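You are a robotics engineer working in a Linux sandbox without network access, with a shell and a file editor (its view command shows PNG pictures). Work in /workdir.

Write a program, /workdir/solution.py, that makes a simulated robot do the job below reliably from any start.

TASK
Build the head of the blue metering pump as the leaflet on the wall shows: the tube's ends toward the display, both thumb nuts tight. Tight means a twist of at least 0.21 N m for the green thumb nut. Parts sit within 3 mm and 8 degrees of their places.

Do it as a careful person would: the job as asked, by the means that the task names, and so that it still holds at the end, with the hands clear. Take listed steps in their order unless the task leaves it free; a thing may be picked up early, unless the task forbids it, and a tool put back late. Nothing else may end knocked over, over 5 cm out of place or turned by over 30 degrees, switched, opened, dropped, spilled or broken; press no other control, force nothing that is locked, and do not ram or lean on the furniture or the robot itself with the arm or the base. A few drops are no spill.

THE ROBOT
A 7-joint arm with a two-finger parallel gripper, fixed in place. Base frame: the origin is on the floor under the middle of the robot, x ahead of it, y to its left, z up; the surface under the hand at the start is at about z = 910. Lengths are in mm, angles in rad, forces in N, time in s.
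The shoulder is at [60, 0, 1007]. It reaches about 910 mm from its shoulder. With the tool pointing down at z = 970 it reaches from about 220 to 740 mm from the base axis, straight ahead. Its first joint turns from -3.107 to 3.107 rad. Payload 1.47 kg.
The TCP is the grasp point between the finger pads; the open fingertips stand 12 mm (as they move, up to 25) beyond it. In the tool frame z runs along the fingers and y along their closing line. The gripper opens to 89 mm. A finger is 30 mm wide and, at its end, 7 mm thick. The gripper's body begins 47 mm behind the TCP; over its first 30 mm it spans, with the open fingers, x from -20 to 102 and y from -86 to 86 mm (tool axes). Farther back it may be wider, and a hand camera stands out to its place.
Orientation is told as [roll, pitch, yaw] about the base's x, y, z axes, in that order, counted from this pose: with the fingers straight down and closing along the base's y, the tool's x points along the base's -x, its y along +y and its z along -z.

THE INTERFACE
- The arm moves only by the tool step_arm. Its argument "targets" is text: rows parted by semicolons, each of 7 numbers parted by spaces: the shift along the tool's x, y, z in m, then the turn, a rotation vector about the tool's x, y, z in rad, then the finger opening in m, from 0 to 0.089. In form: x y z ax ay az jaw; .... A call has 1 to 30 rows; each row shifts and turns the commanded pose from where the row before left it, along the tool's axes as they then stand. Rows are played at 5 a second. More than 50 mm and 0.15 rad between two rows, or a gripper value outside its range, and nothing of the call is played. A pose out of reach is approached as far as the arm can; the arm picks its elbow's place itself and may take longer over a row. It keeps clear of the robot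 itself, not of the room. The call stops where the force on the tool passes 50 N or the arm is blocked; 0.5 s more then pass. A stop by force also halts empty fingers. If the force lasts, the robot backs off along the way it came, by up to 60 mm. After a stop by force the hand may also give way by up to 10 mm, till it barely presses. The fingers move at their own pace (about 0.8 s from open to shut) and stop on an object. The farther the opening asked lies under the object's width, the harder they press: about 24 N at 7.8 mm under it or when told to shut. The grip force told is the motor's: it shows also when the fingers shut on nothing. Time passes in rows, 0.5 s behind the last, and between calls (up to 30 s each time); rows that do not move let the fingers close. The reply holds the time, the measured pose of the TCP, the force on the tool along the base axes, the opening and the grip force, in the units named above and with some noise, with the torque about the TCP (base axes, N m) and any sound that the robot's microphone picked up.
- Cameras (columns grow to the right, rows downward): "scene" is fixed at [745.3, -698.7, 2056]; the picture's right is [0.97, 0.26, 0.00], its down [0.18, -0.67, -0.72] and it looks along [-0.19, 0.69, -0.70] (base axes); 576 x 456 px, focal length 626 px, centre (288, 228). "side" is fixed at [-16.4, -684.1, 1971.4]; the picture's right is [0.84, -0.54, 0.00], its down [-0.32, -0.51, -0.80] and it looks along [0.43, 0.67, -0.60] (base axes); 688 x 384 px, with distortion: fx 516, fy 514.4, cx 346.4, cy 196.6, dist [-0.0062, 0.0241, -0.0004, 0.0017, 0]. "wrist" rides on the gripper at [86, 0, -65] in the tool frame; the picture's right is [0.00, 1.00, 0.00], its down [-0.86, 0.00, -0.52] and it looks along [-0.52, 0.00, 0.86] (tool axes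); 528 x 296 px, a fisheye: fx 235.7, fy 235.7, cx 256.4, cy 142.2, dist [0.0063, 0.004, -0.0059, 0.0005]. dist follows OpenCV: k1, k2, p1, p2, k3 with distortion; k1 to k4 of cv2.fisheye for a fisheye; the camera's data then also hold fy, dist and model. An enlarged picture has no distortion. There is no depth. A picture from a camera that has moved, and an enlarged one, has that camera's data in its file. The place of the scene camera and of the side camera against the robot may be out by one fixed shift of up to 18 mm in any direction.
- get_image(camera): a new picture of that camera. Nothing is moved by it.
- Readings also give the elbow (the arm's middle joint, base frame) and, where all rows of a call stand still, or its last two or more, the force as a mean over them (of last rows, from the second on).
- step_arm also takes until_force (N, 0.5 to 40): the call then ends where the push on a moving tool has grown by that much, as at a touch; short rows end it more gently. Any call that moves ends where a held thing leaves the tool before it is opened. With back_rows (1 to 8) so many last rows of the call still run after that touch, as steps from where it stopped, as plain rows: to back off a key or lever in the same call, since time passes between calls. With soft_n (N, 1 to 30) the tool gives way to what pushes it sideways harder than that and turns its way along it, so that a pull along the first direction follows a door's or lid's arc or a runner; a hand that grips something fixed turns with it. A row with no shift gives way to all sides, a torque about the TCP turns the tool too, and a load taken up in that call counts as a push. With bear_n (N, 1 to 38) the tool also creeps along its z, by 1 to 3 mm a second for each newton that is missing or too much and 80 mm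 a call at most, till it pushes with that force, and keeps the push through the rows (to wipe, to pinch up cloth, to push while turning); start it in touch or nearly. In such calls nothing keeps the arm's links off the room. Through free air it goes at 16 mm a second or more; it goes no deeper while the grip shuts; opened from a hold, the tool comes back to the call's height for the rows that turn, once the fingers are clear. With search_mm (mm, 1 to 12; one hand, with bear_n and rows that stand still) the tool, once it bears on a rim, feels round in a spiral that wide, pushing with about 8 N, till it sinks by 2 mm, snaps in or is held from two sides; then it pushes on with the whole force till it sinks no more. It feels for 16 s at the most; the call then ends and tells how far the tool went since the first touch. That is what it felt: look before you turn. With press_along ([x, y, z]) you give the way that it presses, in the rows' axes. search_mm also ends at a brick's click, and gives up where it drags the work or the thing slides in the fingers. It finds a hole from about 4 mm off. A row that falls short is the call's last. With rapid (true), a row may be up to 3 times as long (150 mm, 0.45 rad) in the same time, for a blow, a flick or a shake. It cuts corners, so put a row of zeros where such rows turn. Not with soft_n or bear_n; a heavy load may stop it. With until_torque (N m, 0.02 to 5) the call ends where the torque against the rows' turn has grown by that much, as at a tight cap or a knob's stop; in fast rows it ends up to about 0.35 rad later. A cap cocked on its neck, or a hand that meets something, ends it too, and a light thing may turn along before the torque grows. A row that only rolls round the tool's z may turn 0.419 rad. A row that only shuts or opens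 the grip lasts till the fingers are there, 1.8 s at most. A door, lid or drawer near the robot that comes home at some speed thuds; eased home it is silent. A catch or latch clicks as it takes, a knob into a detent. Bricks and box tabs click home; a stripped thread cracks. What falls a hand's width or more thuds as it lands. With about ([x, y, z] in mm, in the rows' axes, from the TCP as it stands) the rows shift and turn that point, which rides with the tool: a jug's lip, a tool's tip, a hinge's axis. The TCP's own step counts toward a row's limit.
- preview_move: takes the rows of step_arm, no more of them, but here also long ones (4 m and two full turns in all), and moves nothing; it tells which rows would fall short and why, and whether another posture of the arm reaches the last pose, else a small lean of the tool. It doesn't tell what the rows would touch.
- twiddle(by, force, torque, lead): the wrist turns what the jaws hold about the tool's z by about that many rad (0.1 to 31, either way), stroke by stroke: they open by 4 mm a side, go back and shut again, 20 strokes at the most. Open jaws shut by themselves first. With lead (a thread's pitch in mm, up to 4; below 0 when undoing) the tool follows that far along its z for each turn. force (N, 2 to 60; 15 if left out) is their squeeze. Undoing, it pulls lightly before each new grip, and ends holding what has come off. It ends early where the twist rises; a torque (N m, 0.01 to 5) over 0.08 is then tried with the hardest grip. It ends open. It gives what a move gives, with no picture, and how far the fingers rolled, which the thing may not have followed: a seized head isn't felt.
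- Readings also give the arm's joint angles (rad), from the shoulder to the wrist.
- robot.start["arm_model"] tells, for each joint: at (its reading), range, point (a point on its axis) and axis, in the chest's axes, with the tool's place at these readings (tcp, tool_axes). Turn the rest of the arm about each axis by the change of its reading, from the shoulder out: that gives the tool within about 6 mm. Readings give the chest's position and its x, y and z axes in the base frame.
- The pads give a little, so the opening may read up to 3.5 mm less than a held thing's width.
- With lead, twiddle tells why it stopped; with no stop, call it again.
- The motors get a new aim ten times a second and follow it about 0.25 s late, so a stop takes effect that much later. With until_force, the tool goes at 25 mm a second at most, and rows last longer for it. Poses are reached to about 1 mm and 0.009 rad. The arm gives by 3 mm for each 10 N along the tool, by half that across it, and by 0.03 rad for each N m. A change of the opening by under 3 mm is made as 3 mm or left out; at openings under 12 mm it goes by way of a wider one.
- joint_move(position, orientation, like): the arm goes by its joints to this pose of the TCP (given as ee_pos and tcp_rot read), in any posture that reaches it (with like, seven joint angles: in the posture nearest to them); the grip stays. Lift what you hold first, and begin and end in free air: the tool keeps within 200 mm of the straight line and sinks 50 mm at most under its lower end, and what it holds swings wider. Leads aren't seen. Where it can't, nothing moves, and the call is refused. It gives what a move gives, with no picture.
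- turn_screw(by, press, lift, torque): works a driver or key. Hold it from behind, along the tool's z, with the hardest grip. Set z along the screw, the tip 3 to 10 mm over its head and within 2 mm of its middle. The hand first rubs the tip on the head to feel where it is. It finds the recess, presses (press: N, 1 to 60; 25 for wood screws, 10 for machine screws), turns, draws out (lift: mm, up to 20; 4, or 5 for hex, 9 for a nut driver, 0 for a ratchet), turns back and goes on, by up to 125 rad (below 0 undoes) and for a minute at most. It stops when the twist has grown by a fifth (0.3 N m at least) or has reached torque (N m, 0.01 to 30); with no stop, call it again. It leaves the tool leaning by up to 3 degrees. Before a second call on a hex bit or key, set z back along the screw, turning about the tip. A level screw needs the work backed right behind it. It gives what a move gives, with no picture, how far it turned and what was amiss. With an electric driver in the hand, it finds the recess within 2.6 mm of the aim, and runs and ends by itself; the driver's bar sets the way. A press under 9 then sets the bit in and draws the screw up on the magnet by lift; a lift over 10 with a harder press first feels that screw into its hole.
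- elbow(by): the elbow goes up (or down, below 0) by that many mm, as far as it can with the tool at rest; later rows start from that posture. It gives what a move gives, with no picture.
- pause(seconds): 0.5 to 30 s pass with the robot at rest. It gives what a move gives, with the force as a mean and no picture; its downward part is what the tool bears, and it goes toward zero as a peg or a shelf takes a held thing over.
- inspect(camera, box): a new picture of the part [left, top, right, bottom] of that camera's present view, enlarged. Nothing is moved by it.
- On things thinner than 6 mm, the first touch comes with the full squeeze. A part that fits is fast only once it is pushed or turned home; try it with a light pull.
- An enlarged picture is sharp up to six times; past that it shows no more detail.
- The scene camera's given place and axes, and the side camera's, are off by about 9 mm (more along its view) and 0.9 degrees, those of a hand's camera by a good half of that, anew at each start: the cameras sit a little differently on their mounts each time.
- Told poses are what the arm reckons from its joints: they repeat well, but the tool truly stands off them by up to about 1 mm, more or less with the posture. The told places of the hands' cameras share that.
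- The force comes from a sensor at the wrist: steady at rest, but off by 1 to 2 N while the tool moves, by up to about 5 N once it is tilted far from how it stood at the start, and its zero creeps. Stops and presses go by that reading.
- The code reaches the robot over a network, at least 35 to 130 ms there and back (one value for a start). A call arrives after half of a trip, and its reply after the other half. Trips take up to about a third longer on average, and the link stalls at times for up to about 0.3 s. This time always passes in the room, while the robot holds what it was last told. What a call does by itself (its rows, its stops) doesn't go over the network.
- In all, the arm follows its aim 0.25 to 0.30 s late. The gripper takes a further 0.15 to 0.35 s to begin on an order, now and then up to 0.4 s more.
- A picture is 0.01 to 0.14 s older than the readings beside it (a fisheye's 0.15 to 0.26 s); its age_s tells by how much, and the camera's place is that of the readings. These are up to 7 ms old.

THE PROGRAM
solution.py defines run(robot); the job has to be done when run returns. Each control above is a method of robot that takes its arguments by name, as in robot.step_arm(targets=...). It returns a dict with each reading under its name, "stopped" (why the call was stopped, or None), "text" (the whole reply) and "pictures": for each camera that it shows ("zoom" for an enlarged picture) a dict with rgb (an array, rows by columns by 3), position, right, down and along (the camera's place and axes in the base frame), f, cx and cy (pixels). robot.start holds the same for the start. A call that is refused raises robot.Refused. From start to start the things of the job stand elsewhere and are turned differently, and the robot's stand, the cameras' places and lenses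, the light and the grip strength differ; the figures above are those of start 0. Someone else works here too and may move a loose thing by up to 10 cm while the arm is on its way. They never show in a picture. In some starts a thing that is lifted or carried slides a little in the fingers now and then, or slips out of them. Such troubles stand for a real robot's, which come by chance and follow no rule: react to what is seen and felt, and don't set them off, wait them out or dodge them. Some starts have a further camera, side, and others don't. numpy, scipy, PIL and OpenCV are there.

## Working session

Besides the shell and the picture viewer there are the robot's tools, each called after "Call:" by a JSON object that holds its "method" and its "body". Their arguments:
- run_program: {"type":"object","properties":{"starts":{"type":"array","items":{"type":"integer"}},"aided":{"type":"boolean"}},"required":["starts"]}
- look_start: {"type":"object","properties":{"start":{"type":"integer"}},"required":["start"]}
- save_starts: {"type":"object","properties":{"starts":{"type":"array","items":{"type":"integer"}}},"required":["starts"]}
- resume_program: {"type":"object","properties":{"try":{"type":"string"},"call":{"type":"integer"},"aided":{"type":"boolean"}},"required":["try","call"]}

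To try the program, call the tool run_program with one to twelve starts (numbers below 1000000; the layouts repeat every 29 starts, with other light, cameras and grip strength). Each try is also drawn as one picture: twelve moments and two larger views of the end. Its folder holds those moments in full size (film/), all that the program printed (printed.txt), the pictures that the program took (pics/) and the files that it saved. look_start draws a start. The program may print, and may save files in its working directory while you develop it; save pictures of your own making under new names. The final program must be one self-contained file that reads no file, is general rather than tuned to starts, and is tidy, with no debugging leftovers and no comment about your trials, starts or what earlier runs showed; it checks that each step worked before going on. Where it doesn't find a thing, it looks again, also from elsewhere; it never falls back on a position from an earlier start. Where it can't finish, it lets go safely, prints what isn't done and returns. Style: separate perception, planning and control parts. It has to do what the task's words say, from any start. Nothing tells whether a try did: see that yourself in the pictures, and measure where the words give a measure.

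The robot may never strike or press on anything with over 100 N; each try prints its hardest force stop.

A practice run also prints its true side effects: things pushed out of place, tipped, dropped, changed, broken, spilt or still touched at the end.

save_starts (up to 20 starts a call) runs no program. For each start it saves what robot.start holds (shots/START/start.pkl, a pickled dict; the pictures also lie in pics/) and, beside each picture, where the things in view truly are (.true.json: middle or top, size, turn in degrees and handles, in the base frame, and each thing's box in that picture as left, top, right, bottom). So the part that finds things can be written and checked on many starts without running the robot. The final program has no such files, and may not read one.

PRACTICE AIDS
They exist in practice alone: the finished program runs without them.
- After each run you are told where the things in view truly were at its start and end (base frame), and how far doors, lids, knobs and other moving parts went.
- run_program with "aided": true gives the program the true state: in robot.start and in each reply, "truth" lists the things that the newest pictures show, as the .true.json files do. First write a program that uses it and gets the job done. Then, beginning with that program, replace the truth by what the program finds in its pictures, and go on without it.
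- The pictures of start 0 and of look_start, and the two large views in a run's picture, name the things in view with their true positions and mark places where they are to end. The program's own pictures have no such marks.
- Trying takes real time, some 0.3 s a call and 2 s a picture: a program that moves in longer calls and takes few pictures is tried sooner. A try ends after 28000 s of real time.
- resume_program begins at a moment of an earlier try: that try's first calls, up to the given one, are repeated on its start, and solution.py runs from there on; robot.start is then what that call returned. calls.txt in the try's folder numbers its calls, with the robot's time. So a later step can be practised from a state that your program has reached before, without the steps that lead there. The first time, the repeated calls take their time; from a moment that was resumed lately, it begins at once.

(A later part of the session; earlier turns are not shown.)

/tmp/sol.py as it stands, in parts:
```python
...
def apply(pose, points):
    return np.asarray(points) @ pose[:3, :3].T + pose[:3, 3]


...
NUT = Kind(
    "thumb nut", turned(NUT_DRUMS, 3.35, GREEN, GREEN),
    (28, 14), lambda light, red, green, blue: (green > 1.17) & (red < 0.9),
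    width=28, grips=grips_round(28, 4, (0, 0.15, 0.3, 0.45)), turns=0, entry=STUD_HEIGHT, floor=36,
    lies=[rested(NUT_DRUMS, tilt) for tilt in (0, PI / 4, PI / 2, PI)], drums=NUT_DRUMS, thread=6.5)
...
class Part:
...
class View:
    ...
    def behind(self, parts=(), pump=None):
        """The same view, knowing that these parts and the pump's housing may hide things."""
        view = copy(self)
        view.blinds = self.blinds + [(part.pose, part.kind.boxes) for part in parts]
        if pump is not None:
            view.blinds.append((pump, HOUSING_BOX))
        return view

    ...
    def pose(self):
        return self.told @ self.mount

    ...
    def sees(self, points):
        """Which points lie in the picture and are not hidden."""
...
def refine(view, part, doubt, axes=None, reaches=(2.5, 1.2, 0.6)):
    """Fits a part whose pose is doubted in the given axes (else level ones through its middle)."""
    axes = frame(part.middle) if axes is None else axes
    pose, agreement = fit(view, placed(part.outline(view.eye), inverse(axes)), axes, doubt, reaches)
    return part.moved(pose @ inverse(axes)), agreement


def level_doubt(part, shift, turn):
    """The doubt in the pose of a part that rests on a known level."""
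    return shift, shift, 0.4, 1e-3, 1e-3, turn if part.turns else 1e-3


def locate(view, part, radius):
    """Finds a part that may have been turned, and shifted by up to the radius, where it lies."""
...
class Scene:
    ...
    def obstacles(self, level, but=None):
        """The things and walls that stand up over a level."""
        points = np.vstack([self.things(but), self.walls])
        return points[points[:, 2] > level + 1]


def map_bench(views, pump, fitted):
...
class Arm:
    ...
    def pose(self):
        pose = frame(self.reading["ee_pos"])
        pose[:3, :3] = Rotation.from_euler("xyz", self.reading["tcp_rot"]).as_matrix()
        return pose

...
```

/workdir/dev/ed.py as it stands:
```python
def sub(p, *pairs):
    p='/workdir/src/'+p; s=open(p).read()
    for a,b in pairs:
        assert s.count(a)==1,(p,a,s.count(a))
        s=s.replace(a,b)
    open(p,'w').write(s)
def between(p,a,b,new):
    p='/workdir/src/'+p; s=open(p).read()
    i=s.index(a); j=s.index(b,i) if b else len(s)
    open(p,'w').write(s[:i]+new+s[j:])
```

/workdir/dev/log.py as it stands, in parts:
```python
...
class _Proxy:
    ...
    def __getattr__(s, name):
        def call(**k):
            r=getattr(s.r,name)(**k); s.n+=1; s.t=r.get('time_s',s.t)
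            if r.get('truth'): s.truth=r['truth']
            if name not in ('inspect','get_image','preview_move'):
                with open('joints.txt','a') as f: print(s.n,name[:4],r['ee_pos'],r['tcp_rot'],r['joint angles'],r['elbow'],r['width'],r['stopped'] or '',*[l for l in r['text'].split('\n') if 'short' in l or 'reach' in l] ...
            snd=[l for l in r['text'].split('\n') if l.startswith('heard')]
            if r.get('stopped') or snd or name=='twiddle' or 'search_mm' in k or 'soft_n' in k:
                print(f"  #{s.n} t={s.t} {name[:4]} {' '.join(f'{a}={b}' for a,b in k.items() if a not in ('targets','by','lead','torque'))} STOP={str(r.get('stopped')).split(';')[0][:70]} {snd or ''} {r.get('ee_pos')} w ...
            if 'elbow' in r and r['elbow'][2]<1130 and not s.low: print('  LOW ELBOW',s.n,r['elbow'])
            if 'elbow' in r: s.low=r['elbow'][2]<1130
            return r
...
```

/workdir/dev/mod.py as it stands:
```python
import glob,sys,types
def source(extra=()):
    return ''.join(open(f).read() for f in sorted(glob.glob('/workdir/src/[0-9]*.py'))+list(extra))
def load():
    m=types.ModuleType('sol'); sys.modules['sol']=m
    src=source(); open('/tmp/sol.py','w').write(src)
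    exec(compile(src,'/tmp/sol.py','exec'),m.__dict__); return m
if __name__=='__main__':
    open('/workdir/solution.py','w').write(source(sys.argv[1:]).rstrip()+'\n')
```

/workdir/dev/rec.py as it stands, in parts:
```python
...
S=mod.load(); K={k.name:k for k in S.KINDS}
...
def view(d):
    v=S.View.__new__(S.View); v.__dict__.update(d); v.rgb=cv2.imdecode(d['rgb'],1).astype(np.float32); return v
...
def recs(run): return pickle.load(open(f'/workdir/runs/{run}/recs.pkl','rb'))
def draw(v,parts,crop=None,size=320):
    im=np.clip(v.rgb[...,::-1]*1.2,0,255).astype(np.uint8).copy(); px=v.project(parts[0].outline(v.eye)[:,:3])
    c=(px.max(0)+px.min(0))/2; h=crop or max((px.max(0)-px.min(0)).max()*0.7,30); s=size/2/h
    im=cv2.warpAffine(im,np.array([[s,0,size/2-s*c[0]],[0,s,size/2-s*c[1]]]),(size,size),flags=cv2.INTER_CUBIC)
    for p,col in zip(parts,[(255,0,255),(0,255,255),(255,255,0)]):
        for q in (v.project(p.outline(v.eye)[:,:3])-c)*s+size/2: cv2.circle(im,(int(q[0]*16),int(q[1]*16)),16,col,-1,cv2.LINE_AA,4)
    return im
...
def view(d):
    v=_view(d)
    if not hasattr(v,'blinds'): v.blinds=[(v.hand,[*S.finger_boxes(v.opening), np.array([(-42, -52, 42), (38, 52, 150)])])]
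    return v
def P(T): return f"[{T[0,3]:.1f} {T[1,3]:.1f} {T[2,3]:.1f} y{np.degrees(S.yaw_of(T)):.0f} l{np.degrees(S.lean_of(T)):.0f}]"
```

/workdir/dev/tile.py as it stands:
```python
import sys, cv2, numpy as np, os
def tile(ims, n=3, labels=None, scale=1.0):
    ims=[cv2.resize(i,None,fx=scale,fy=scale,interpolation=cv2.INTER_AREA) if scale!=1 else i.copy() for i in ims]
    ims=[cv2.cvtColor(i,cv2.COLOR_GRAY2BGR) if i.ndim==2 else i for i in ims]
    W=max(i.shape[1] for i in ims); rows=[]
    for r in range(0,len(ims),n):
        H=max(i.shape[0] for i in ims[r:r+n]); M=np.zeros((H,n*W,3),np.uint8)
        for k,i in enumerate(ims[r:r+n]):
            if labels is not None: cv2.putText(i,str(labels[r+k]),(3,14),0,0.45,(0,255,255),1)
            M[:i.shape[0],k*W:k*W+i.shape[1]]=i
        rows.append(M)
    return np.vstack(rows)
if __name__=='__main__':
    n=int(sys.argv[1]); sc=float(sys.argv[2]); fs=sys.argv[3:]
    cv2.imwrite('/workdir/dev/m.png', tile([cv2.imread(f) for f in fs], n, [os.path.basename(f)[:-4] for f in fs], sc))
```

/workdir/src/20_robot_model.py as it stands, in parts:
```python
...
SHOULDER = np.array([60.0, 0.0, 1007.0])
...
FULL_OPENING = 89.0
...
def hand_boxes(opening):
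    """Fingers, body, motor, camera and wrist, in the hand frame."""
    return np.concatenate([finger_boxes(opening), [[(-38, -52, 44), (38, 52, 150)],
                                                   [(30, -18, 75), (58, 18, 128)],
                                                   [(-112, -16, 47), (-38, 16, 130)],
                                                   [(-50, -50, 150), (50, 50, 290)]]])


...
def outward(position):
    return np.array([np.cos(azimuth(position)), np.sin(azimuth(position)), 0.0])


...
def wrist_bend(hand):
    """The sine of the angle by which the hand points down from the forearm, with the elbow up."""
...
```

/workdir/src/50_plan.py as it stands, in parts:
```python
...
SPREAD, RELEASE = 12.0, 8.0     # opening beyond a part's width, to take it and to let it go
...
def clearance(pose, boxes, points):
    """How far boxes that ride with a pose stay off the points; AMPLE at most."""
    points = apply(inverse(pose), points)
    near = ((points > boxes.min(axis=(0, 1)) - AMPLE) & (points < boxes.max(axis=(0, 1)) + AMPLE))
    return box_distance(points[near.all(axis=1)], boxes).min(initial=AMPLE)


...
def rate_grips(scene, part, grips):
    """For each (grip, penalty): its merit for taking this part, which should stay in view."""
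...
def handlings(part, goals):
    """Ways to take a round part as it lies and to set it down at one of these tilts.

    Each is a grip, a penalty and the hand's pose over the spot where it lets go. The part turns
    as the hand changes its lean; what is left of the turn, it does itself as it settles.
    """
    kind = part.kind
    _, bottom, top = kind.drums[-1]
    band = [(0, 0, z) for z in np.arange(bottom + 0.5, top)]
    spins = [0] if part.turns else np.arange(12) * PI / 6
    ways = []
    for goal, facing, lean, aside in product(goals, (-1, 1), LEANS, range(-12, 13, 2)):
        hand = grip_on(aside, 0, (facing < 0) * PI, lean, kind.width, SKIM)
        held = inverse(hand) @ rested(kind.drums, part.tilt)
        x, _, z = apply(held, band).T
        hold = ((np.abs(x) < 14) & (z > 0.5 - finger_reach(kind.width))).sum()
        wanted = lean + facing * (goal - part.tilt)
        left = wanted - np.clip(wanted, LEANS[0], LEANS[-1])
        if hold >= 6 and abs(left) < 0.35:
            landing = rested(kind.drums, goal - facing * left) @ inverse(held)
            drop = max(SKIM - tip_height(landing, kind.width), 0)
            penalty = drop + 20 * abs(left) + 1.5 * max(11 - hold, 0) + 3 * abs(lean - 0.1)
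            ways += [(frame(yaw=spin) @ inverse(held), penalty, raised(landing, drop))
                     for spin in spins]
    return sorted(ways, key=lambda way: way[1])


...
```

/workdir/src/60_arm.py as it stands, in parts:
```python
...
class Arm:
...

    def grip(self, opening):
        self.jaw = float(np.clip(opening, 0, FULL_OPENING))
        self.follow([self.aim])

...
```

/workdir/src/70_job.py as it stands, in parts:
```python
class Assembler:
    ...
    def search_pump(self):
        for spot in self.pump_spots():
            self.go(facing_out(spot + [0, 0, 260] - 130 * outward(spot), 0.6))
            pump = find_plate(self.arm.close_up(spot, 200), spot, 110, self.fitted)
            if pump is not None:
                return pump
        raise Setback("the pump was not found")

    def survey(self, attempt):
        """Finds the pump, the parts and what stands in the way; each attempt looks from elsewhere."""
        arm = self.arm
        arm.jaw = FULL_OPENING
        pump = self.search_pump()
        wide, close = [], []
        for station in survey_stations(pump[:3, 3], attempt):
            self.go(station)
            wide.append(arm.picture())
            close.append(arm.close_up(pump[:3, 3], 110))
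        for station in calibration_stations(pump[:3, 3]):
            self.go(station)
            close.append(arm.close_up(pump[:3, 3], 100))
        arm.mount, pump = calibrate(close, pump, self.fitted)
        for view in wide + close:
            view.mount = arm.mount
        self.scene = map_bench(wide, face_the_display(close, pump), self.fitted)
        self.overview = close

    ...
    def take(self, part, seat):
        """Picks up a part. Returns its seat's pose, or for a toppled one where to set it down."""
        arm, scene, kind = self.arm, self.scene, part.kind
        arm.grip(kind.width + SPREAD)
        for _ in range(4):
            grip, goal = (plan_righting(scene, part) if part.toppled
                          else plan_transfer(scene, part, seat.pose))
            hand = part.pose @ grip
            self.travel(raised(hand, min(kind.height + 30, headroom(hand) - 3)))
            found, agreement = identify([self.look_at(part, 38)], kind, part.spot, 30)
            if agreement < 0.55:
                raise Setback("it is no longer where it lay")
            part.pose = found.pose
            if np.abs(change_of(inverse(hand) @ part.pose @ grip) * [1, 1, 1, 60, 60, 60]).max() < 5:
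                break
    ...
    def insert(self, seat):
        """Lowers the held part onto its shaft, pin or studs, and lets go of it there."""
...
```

```bash
cd /workdir/runs && grep -c "slipped" 028_start*/log.txt 023_start*/log.txt | grep -v ":0"; awk '{print}' 031_start1/joints.txt | python3 -c "
import sys,re
for i,l in enumerate(sys.stdin):
    g=re.findall(r'\[[^\]]*\]',l)
    if i<19 or 36<i<58: print(l.split()[0],g[0],g[1],g[2],g[3])
"; cd ../dev; cat > t19.py <<'EOF'
from rec import *
R=recs('031_start5')
r=[r for r in R if r[0]==251][0]
v=view(r[2]); ims=[]
spot=r[3][1]
for lie in S.NUT.lies:
    p,a=S.locate(v,S.Part(S.NUT,spot@lie,spot[2,3]),30); print(round(np.degrees(p.tilt)),a,p.middle); ims.append(draw(v,[p],size=300))
for r in [r for r in R if r[1]=='survey'][-2:]:
    vs=[view(d).behind(pump=r[3]) for d in r[2]]
    body=S.apply(spot,S.NUT.solid)
    vs=sorted(vs,key=lambda v: np.linalg.norm(v.eye - spot[:3, 3]) - 2000 * v.sees(body).mean())
    for lie in (S.NUT.lies[0],S.NUT.lies[3]):
        p,a=S.locate(vs[0],S.Part(S.NUT,spot@lie,spot[2,3]),9)
        print(round(np.degrees(p.tilt)),[round(S.refine(v,p,S.level_doubt(p,1.5,0.03))[1],2) for v in vs[:5]])
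    ims+=[draw(v,[p],size=300) for v in vs[:2]]
cv2.imwrite('m.png',np.vstack([np.hstack(ims[:4]),np.hstack(ims[4:])]))
EOF
python3 t19.py
```

```text
028_start5/log.txt:1
023_start12/log.txt:1
3 [268.2, 282.9, 1237.9] [0.0, 0.602, -2.206] [0.798, -0.787, 0.072, 2.145, 0.098, 1.183, -0.08] [-62.0, -118.9, 1251.1]
5 [241.8, 280.5, 1229.8] [-0.007, 0.649, -2.149] [0.855, -0.89, 0.065, 2.244, 0.115, 1.141, -0.096] [-69.8, -145.0, 1232.0]
8 [241.1, 244.6, 1230.1] [0.002, 0.201, -2.206] [0.806, -0.602, 0.068, 1.859, 0.051, 1.681, -0.058] [-26.9, -85.9, 1277.9]
11 [389.5, 196.3, 1230.6] [0.002, 0.246, -2.604] [0.632, -0.401, -0.063, 1.738, -0.033, 1.557, 0.028] [8.9, -42.0, 1297.0]
14 [484.7, 290.0, 1230.6] [0.003, 0.403, -2.545] [0.644, -0.113, -0.038, 1.546, -0.012, 1.306, 0.01] [75.8, 9.9, 1304.2]
17 [431.5, 335.7, 1230.9] [-0.005, 0.899, -2.408] [0.752, -0.482, -0.016, 2.178, -0.009, 0.546, 0.005] [-5.0, -61.8, 1291.0]
20 [360.5, 465.9, 1230.4] [-0.004, 0.801, -2.149] [0.88, -0.26, 0.103, 1.927, 0.052, 0.672, -0.031] [40.0, -15.9, 1303.9]
23 [213.1, 476.8, 1229.8] [0.007, 0.9, -1.873] [1.045, -0.49, 0.175, 2.18, 0.188, 0.55, -0.14] [6.0, -75.9, 1289.7]
26 [202.4, 460.6, 1230.1] [0.005, 0.351, -1.869] [0.993, -0.183, 0.236, 1.588, 0.052, 1.381, -0.038] [47.9, 3.9, 1304.0]
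29 [124.1, 356.4, 1229.7] [-0.003, 0.399, -1.752] [1.089, -0.613, 0.171, 1.951, 0.159, 1.4, -0.136] [-6.0, -107.8, 1276.0]
32 [336.4, 428.1, 1115.6] [0.0, 0.0, 2.241] [0.607, 0.141, 0.435, 1.459, -0.058, 1.555, 1.939] [120.0, 69.0, 1290.1]
34 [336.2, 427.6, 1114.8] [0.002, -0.002, -2.143] [0.51, 0.147, 0.546, 1.463, -0.077, 1.555, 0.054] [123.1, 65.9, 1289.8]
36 [336.0, 427.5, 1115.5] [0.002, -0.002, -0.248] [0.4, 0.155, 0.672, 1.464, -0.098, 1.553, -1.827] [126.0, 62.9, 1290.1]
38 [336.0, 427.5, 1115.5] [0.002, -0.002, -0.248] [0.4, 0.155, 0.672, 1.464, -0.098, 1.553, -1.827] [126.0, 62.9, 1290.1]
39 [479.1, 196.3, 986.2] [-0.002, -0.555, -3.138] [0.176, 0.424, 0.209, 1.435, 0.12, 1.808, 0.384] [222.9, 40.2, 1252.9]
40 [479.0, 196.3, 986.0] [-0.004, -0.553, -3.138] [0.176, 0.422, 0.209, 1.438, 0.12, 1.805, 0.384] [221.9, 39.9, 1253.0]
42 [479.4, 195.4, 981.5] [-0.004, -0.555, -3.138] [0.175, 0.424, 0.208, 1.449, 0.119, 1.794, 0.38] [223.0, 39.8, 1252.9]
43 [479.6, 195.2, 940.6] [0.007, -0.552, 3.14] [0.18, 0.443, 0.202, 1.534, 0.108, 1.688, 0.37] [228.1, 41.0, 1250.0]
45 [479.6, 195.1, 940.7] [0.007, -0.552, 3.14] [0.18, 0.443, 0.202, 1.534, 0.108, 1.688, 0.372] [226.9, 41.0, 1250.2]
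68 [493.1, 272.9, 940.3] [0.0, 0.749, 2.62] [0.578, 0.087, 0.243, 2.162, -0.974, 0.963, 1.953] [117.0, 52.1, 1294.0]
69 [465.5, 287.3, 965.6] [-0.002, -0.55, -2.615] [0.482, 0.609, 0.175, 1.199, -0.033, 1.888, 0.126] [242.0, 104.9, 1218.0]
70 [465.1, 287.3, 940.2] [-0.002, -0.55, -2.615] [0.478, 0.613, 0.175, 1.265, -0.035, 1.819, 0.124] [243.0, 105.0, 1217.0]
71 [465.1, 287.3, 940.3] [-0.002, -0.55, -2.615] [0.478, 0.613, 0.175, 1.264, -0.035, 1.819, 0.124] [243.0, 105.0, 1217.0]
72 [367.9, 218.6, 1209.6] [-0.002, -0.55, -2.615] [0.468, 0.351, 0.188, 0.857, 0.014, 2.484, 0.145] [189.1, 76.2, 1263.9]
73 [279.5, 340.5, 1237.3] [-0.004, 0.597, -2.152] [0.63, -0.637, 0.222, 2.046, 0.236, 1.131, -0.176] [-54.1, -69.2, 1273.0]
75 [233.9, 288.2, 1238.0] [0.0, 0.651, -2.114] [0.679, -0.89, 0.161, 2.208, 0.269, 1.18, -0.225] [-97.0, -116.1, 1232.0]
78 [234.9, 251.2, 1238.7] [0.002, 0.201, -2.176] [0.621, -0.595, 0.18, 1.817, 0.136, 1.714, -0.152] [-44.0, -63.1, 1278.0]
81 [382.5, 203.7, 1238.7] [0.003, 0.246, -2.58] [0.449, -0.396, 0.079, 1.709, 0.037, 1.583, -0.031] [-0.1, -24.2, 1298.0]
84 [477.9, 296.9, 1238.1] [-0.002, 0.404, -2.52] [0.466, -0.11, 0.136, 1.518, 0.024, 1.33, -0.019] [74.0, 14.9, 1303.9]
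87 [424.1, 343.2, 1238.2] [0.01, 0.897, -2.384] [0.553, -0.487, 0.164, 2.154, 0.152, 0.574, -0.105] [-22.1, -41.0, 1290.1]
90 [352.5, 471.9, 1238.3] [-0.004, 0.798, -2.126] [0.663, -0.264, 0.302, 1.892, 0.157, 0.707, -0.106] [28.0, -5.1, 1303.2]
93 [206.3, 483.8, 1237.8] [0.002, 0.897, -1.862] [0.86, -0.494, 0.33, 2.131, 0.346, 0.599, -0.246] [-15.0, -61.1, 1289.0]
96 [195.5, 466.6, 1239.1] [0.0, 0.352, -1.853] [0.778, -0.171, 0.435, 1.536, 0.098, 1.408, -0.066] [41.9, 13.9, 1303.9]
99 [116.6, 362.6, 1237.8] [-0.003, 0.398, -1.723] [0.888, -0.614, 0.295, 1.902, 0.271, 1.442, -0.236] [-32.1, -90.1, 1274.9]
102 [335.8, 427.5, 1123.4] [-0.002, 0.002, 2.237] [0.394, 0.166, 0.686, 1.431, -0.106, 1.581, 1.976] [129.0, 64.9, 1289.1]
104 [335.6, 427.8, 1123.6] [0.0, 0.002, -2.148] [0.284, 0.183, 0.819, 1.431, -0.133, 1.583, 0.098] [134.0, 62.2, 1288.9]
106 [335.9, 427.6, 1123.6] [0.003, 0.002, -0.244] [0.086, 0.241, 1.077, 1.429, -0.209, 1.593, -1.752] [149.9, 54.0, 1286.0]
108 [335.9, 427.6, 1123.6] [0.003, 0.002, -0.244] [0.086, 0.241, 1.077, 1.429, -0.209, 1.593, -1.752] [149.9, 54.0, 1286.0]
109 [396.1, 223.5, 1076.7] [-0.002, -0.532, 2.777] [-0.152, 0.052, 0.532, 1.691, 0.335, 1.796, 0.759] [123.9, 16.8, 1297.1]
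110 [398.4, 216.2, 988.1] [0.002, -0.55, 2.664] [-0.159, 0.051, 0.504, 1.95, 0.37, 1.543, 0.742] [124.0, 15.1, 1297.1]
0 0.4794520547945205 [530.31 176.75 917.8 ]
45 0.21686746987951808 [531.55 178.2  921.33]
90 0.23684210526315788 [531.2  173.09 924.12]
180 0.7808219178082192 [530.32 176.79 917.77]
0 [np.float64(0.92), np.float64(1.0), np.float64(0.78), np.float64(0.82), np.float64(0.9)]
180 [np.float64(1.0), np.float64(1.0), np.float64(0.94), np.float64(0.95), np.float64(0.89)]
0 [np.float64(0.84), np.float64(1.0), np.float64(0.88), np.float64(0.82), np.float64(0.86)]
180 [np.float64(0.86), np.float64(1.0), np.float64(0.9), np.float64(0.86), np.float64(0.86)]
```

View /workdir/dev/m.png

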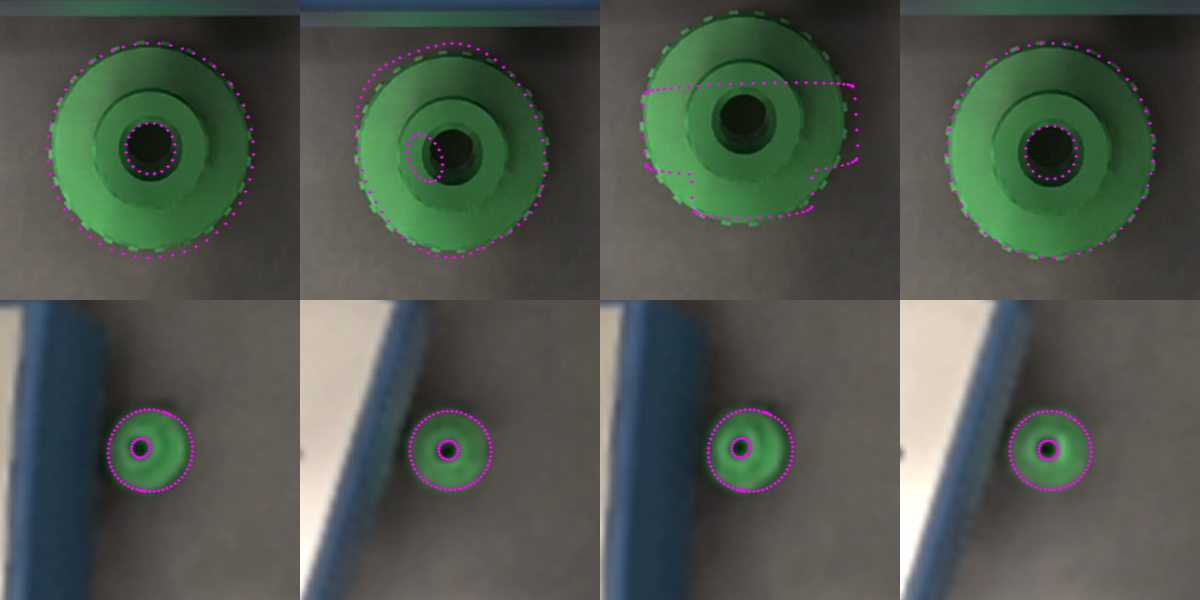

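```bash
cd /workdir/dev; cat > t20.py <<'EOF'
from rec import *
R=recs('031_start5')
r=[r for r in R if r[1]=='survey'][-2]
sc=S.map_bench([view(d) for d in r[2]],r[3],[])
p=[p for p in sc.loose if p.kind is S.NUT and p.tilt>3][0]
print(P(sc.pump),p.middle)
pickle.dump((sc.pump,sc.clutter,sc.walls,sc.clearings,[(q.kind.name,q.pose,q.level) for q in sc.loose]),open('/tmp/sc5.pkl','wb'))
ways=S.handlings(p,[p.tilt]); rt=S.rate_grips(sc,p,[w[:2] for w in ways]); pts=sc.obstacles(sc.bench,p)
rooms=np.array([S.clearance(p.pose@w[0],S.hand_boxes(40),pts) for w in ways])
for order in (np.argsort(-rt)[:6],np.argsort(-rooms)[:12]):
  for i in order:
    h=p.pose@ways[i][0]; print(P(h),f'{rt[i]:.1f} pen {ways[i][1]:.1f} room {rooms[i]:.1f} bend {S.wrist_bend(h):.2f}')
  print()
EOF
python3 t20.py; grep -n "" ../runs/031_start5/joints.txt | python3 -c "
import sys,re
for i,l in enumerate(sys.stdin):
    g=re.findall(r'\[[^\]]*\]',l); n=int(l.split(':')[1].split()[0])
    if 100<n<175 and n%3==0 or 160<n<168: print(n,g[0],g[1],g[2],g[3])
"
```

```text
[514.6 269.7 977.9 y-0 l-0] [530.49 176.42 917.8 ]
[530.5 169.2 940.0 y-90 l43] -15.8 pen 8.0 room 0.5 bend 0.54
[530.5 169.2 940.0 y-90 l43] -15.8 pen 8.0 room 0.5 bend 0.54
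[530.5 171.2 940.0 y-90 l43] -21.4 pen 9.5 room -0.9 bend 0.54
[530.5 171.2 940.0 y-90 l43] -21.4 pen 9.5 room -0.9 bend 0.54
[530.5 163.2 937.2 y90 l-3] -22.7 pen 6.5 room -2.1 bend 0.85
[530.5 163.2 937.2 y90 l-3] -22.7 pen 6.5 room -2.1 bend 0.85

[530.5 169.2 940.0 y-90 l43] -15.8 pen 8.0 room 0.5 bend 0.54
[530.5 169.2 940.0 y-90 l43] -15.8 pen 8.0 room 0.5 bend 0.54
[530.5 171.2 940.0 y-90 l43] -21.4 pen 9.5 room -0.9 bend 0.54
[530.5 171.2 940.0 y-90 l43] -21.4 pen 9.5 room -0.9 bend 0.54
[530.5 171.2 940.4 y-90 l37] -23.3 pen 9.2 room -1.6 bend 0.60
[530.5 171.2 940.4 y-90 l37] -23.3 pen 9.2 room -1.6 bend 0.60
[530.5 175.8 940.1 y90 l-20] -24.0 pen 8.9 room -1.7 bend 0.74
[530.5 175.8 940.1 y90 l-20] -24.0 pen 8.9 room -1.7 bend 0.74
[530.5 163.2 937.2 y90 l-3] -22.7 pen 6.5 room -2.1 bend 0.85
[530.5 163.2 937.2 y90 l-3] -22.7 pen 6.5 room -2.1 bend 0.85
[530.5 177.8 940.1 y90 l-20] -25.2 pen 8.9 room -2.2 bend 0.74
[530.5 177.8 940.1 y90 l-20] -25.2 pen 8.8 room -2.2 bend 0.74

102 [492.8, 256.5, 1123.5] [-0.002, 0.002, -0.707] [0.024, 0.133, 0.565, 1.454, -0.07, 1.578, -1.848] [142.0, 30.0, 1292.0]
105 [382.9, 118.8, 1074.4] [0.0, 0.042, 2.301] [-0.421, -0.599, 0.586, 2.175, 0.284, 1.461, 0.899] [-46.1, 79.0, 1274.0]
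108 [375.5, 109.3, 978.0] [-0.002, 0.049, 2.079] [-0.375, -0.609, 0.627, 2.456, 0.319, 1.199, 1.11] [-51.9, 77.1, 1272.1]
111 [375.6, 109.6, 937.4] [0.0, 0.049, 2.07] [-0.375, -0.565, 0.674, 2.543, 0.337, 1.07, 1.129] [-41.9, 75.1, 1276.0]
114 [455.3, 105.0, 937.1] [0.0, 0.049, -0.525] [0.197, -0.141, 0.045, 2.278, 0.047, 1.04, -2.4] [70.0, 4.0, 1304.2]
117 [403.5, 203.2, 1237.5] [-0.005, 0.601, -2.604] [-0.084, -0.7, 0.351, 2.047, 0.417, 1.189, -0.328] [-89.1, 31.0, 1262.9]
150 [492.3, 257.3, 1124.0] [0.0, -0.005, -0.703] [-0.525, 0.815, 1.826, 1.395, -0.834, 1.878, -1.349] [262.2, -58.0, 1218.2]
153 [469.1, 98.1, 1027.8] [-0.005, 0.045, 2.562] [-1.614, 0.529, 2.1, 2.08, -0.504, 1.351, 1.237] [100.0, -127.2, 1273.0]
156 [469.3, 97.9, 983.1] [-0.003, 0.052, 2.653] [-1.587, 0.543, 2.026, 2.189, -0.559, 1.232, 1.18] [104.9, -131.9, 1269.9]
159 [470.8, 97.1, 937.5] [-0.004, 0.052, 2.639] [-1.545, 0.508, 1.92, 2.272, -0.585, 1.096, 1.199] [112.8, -125.1, 1272.1]
161 [470.8, 97.0, 937.5] [-0.004, 0.052, 2.639] [-1.545, 0.508, 1.922, 2.272, -0.585, 1.096, 1.199] [112.8, -125.1, 1272.1]
162 [461.0, 101.6, 962.4] [-0.004, 0.051, -0.525] [-1.176, 1.196, 1.958, 2.115, -0.998, 1.684, -1.567] [207.0, -226.1, 1132.8]
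163 [460.9, 101.6, 962.5] [-0.004, 0.051, -0.525] [-1.176, 1.196, 1.958, 2.115, -0.998, 1.684, -1.567] [207.0, -226.1, 1132.8]
164 [460.8, 102.1, 937.7] [-0.004, 0.051, -0.525] [-1.185, 1.216, 1.911, 2.161, -1.038, 1.641, -1.56] [207.0, -229.8, 1124.9]
165 [460.9, 102.0, 937.7] [-0.004, 0.051, -0.525] [-1.185, 1.216, 1.911, 2.159, -1.038, 1.641, -1.56] [207.0, -229.8, 1124.9]
166 [460.5, 101.6, 1209.9] [0.002, 0.049, -0.524] [-0.939, 0.796, 2.119, 1.34, -0.74, 2.128, -1.73] [207.9, -127.0, 1232.0]
167 [402.4, 203.5, 1237.4] [-0.004, 0.599, -2.602] [-1.777, 0.761, 2.691, 2.037, -0.552, 1.253, 0.424] [47.9, -168.9, 1251.9]
```

```bash
cd /workdir/dev && cat > /tmp/p.py <<'EOF'
import sys; sys.path.insert(0,'/workdir/dev')
from ed import *
sub('50_plan.py',("if hold >= 6 and","if hold >= 4 and"))
sub('60_arm.py',('''    def grip(self, opening):''','''    def raise_elbow(self):
        """Brings the elbow back over the line to the hand, if the hand's turns have swung it out."""
        aside = np.cross(outward(self.aim[:3, 3]), self.reading["elbow"] - SHOULDER)[2]
        if abs(aside) > 60:
            self.reading = self.call("elbow", by=200)
            self.aim = self.pose

    def grip(self, opening):'''))
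sub('70_job.py',("        arm.grip(kind.width + SPREAD)\n        for _ in range(4):\n            grip, goal","        arm.grip(kind.width + SPREAD)\n        arm.raise_elbow()\n        for _ in range(4):\n            grip, goal"),
("        arm.jaw = FULL_OPENING\n        pump = self.search_pump()","        arm.jaw = FULL_OPENING\n        arm.raise_elbow()\n        pump = self.search_pump()"))
EOF
python3 /tmp/p.py; python3 t20.py | head -4; sed -i "s/or name=='twiddle' or/or name in ('twiddle','elbow') or/" log.py; cd ..; python3 dev/mod.py dev/log.py
```

```text
[514.6 269.7 977.9 y-0 l-0] [530.49 176.42 917.8 ]
[530.5 160.7 938.5 y90 l-9] -5.9 pen 11.3 room 7.2 bend 0.82
[530.5 160.7 938.5 y90 l-9] -5.9 pen 11.3 room 7.2 bend 0.82
[530.5 162.7 938.5 y90 l-9] -7.9 pen 11.3 room 5.3 bend 0.82
```

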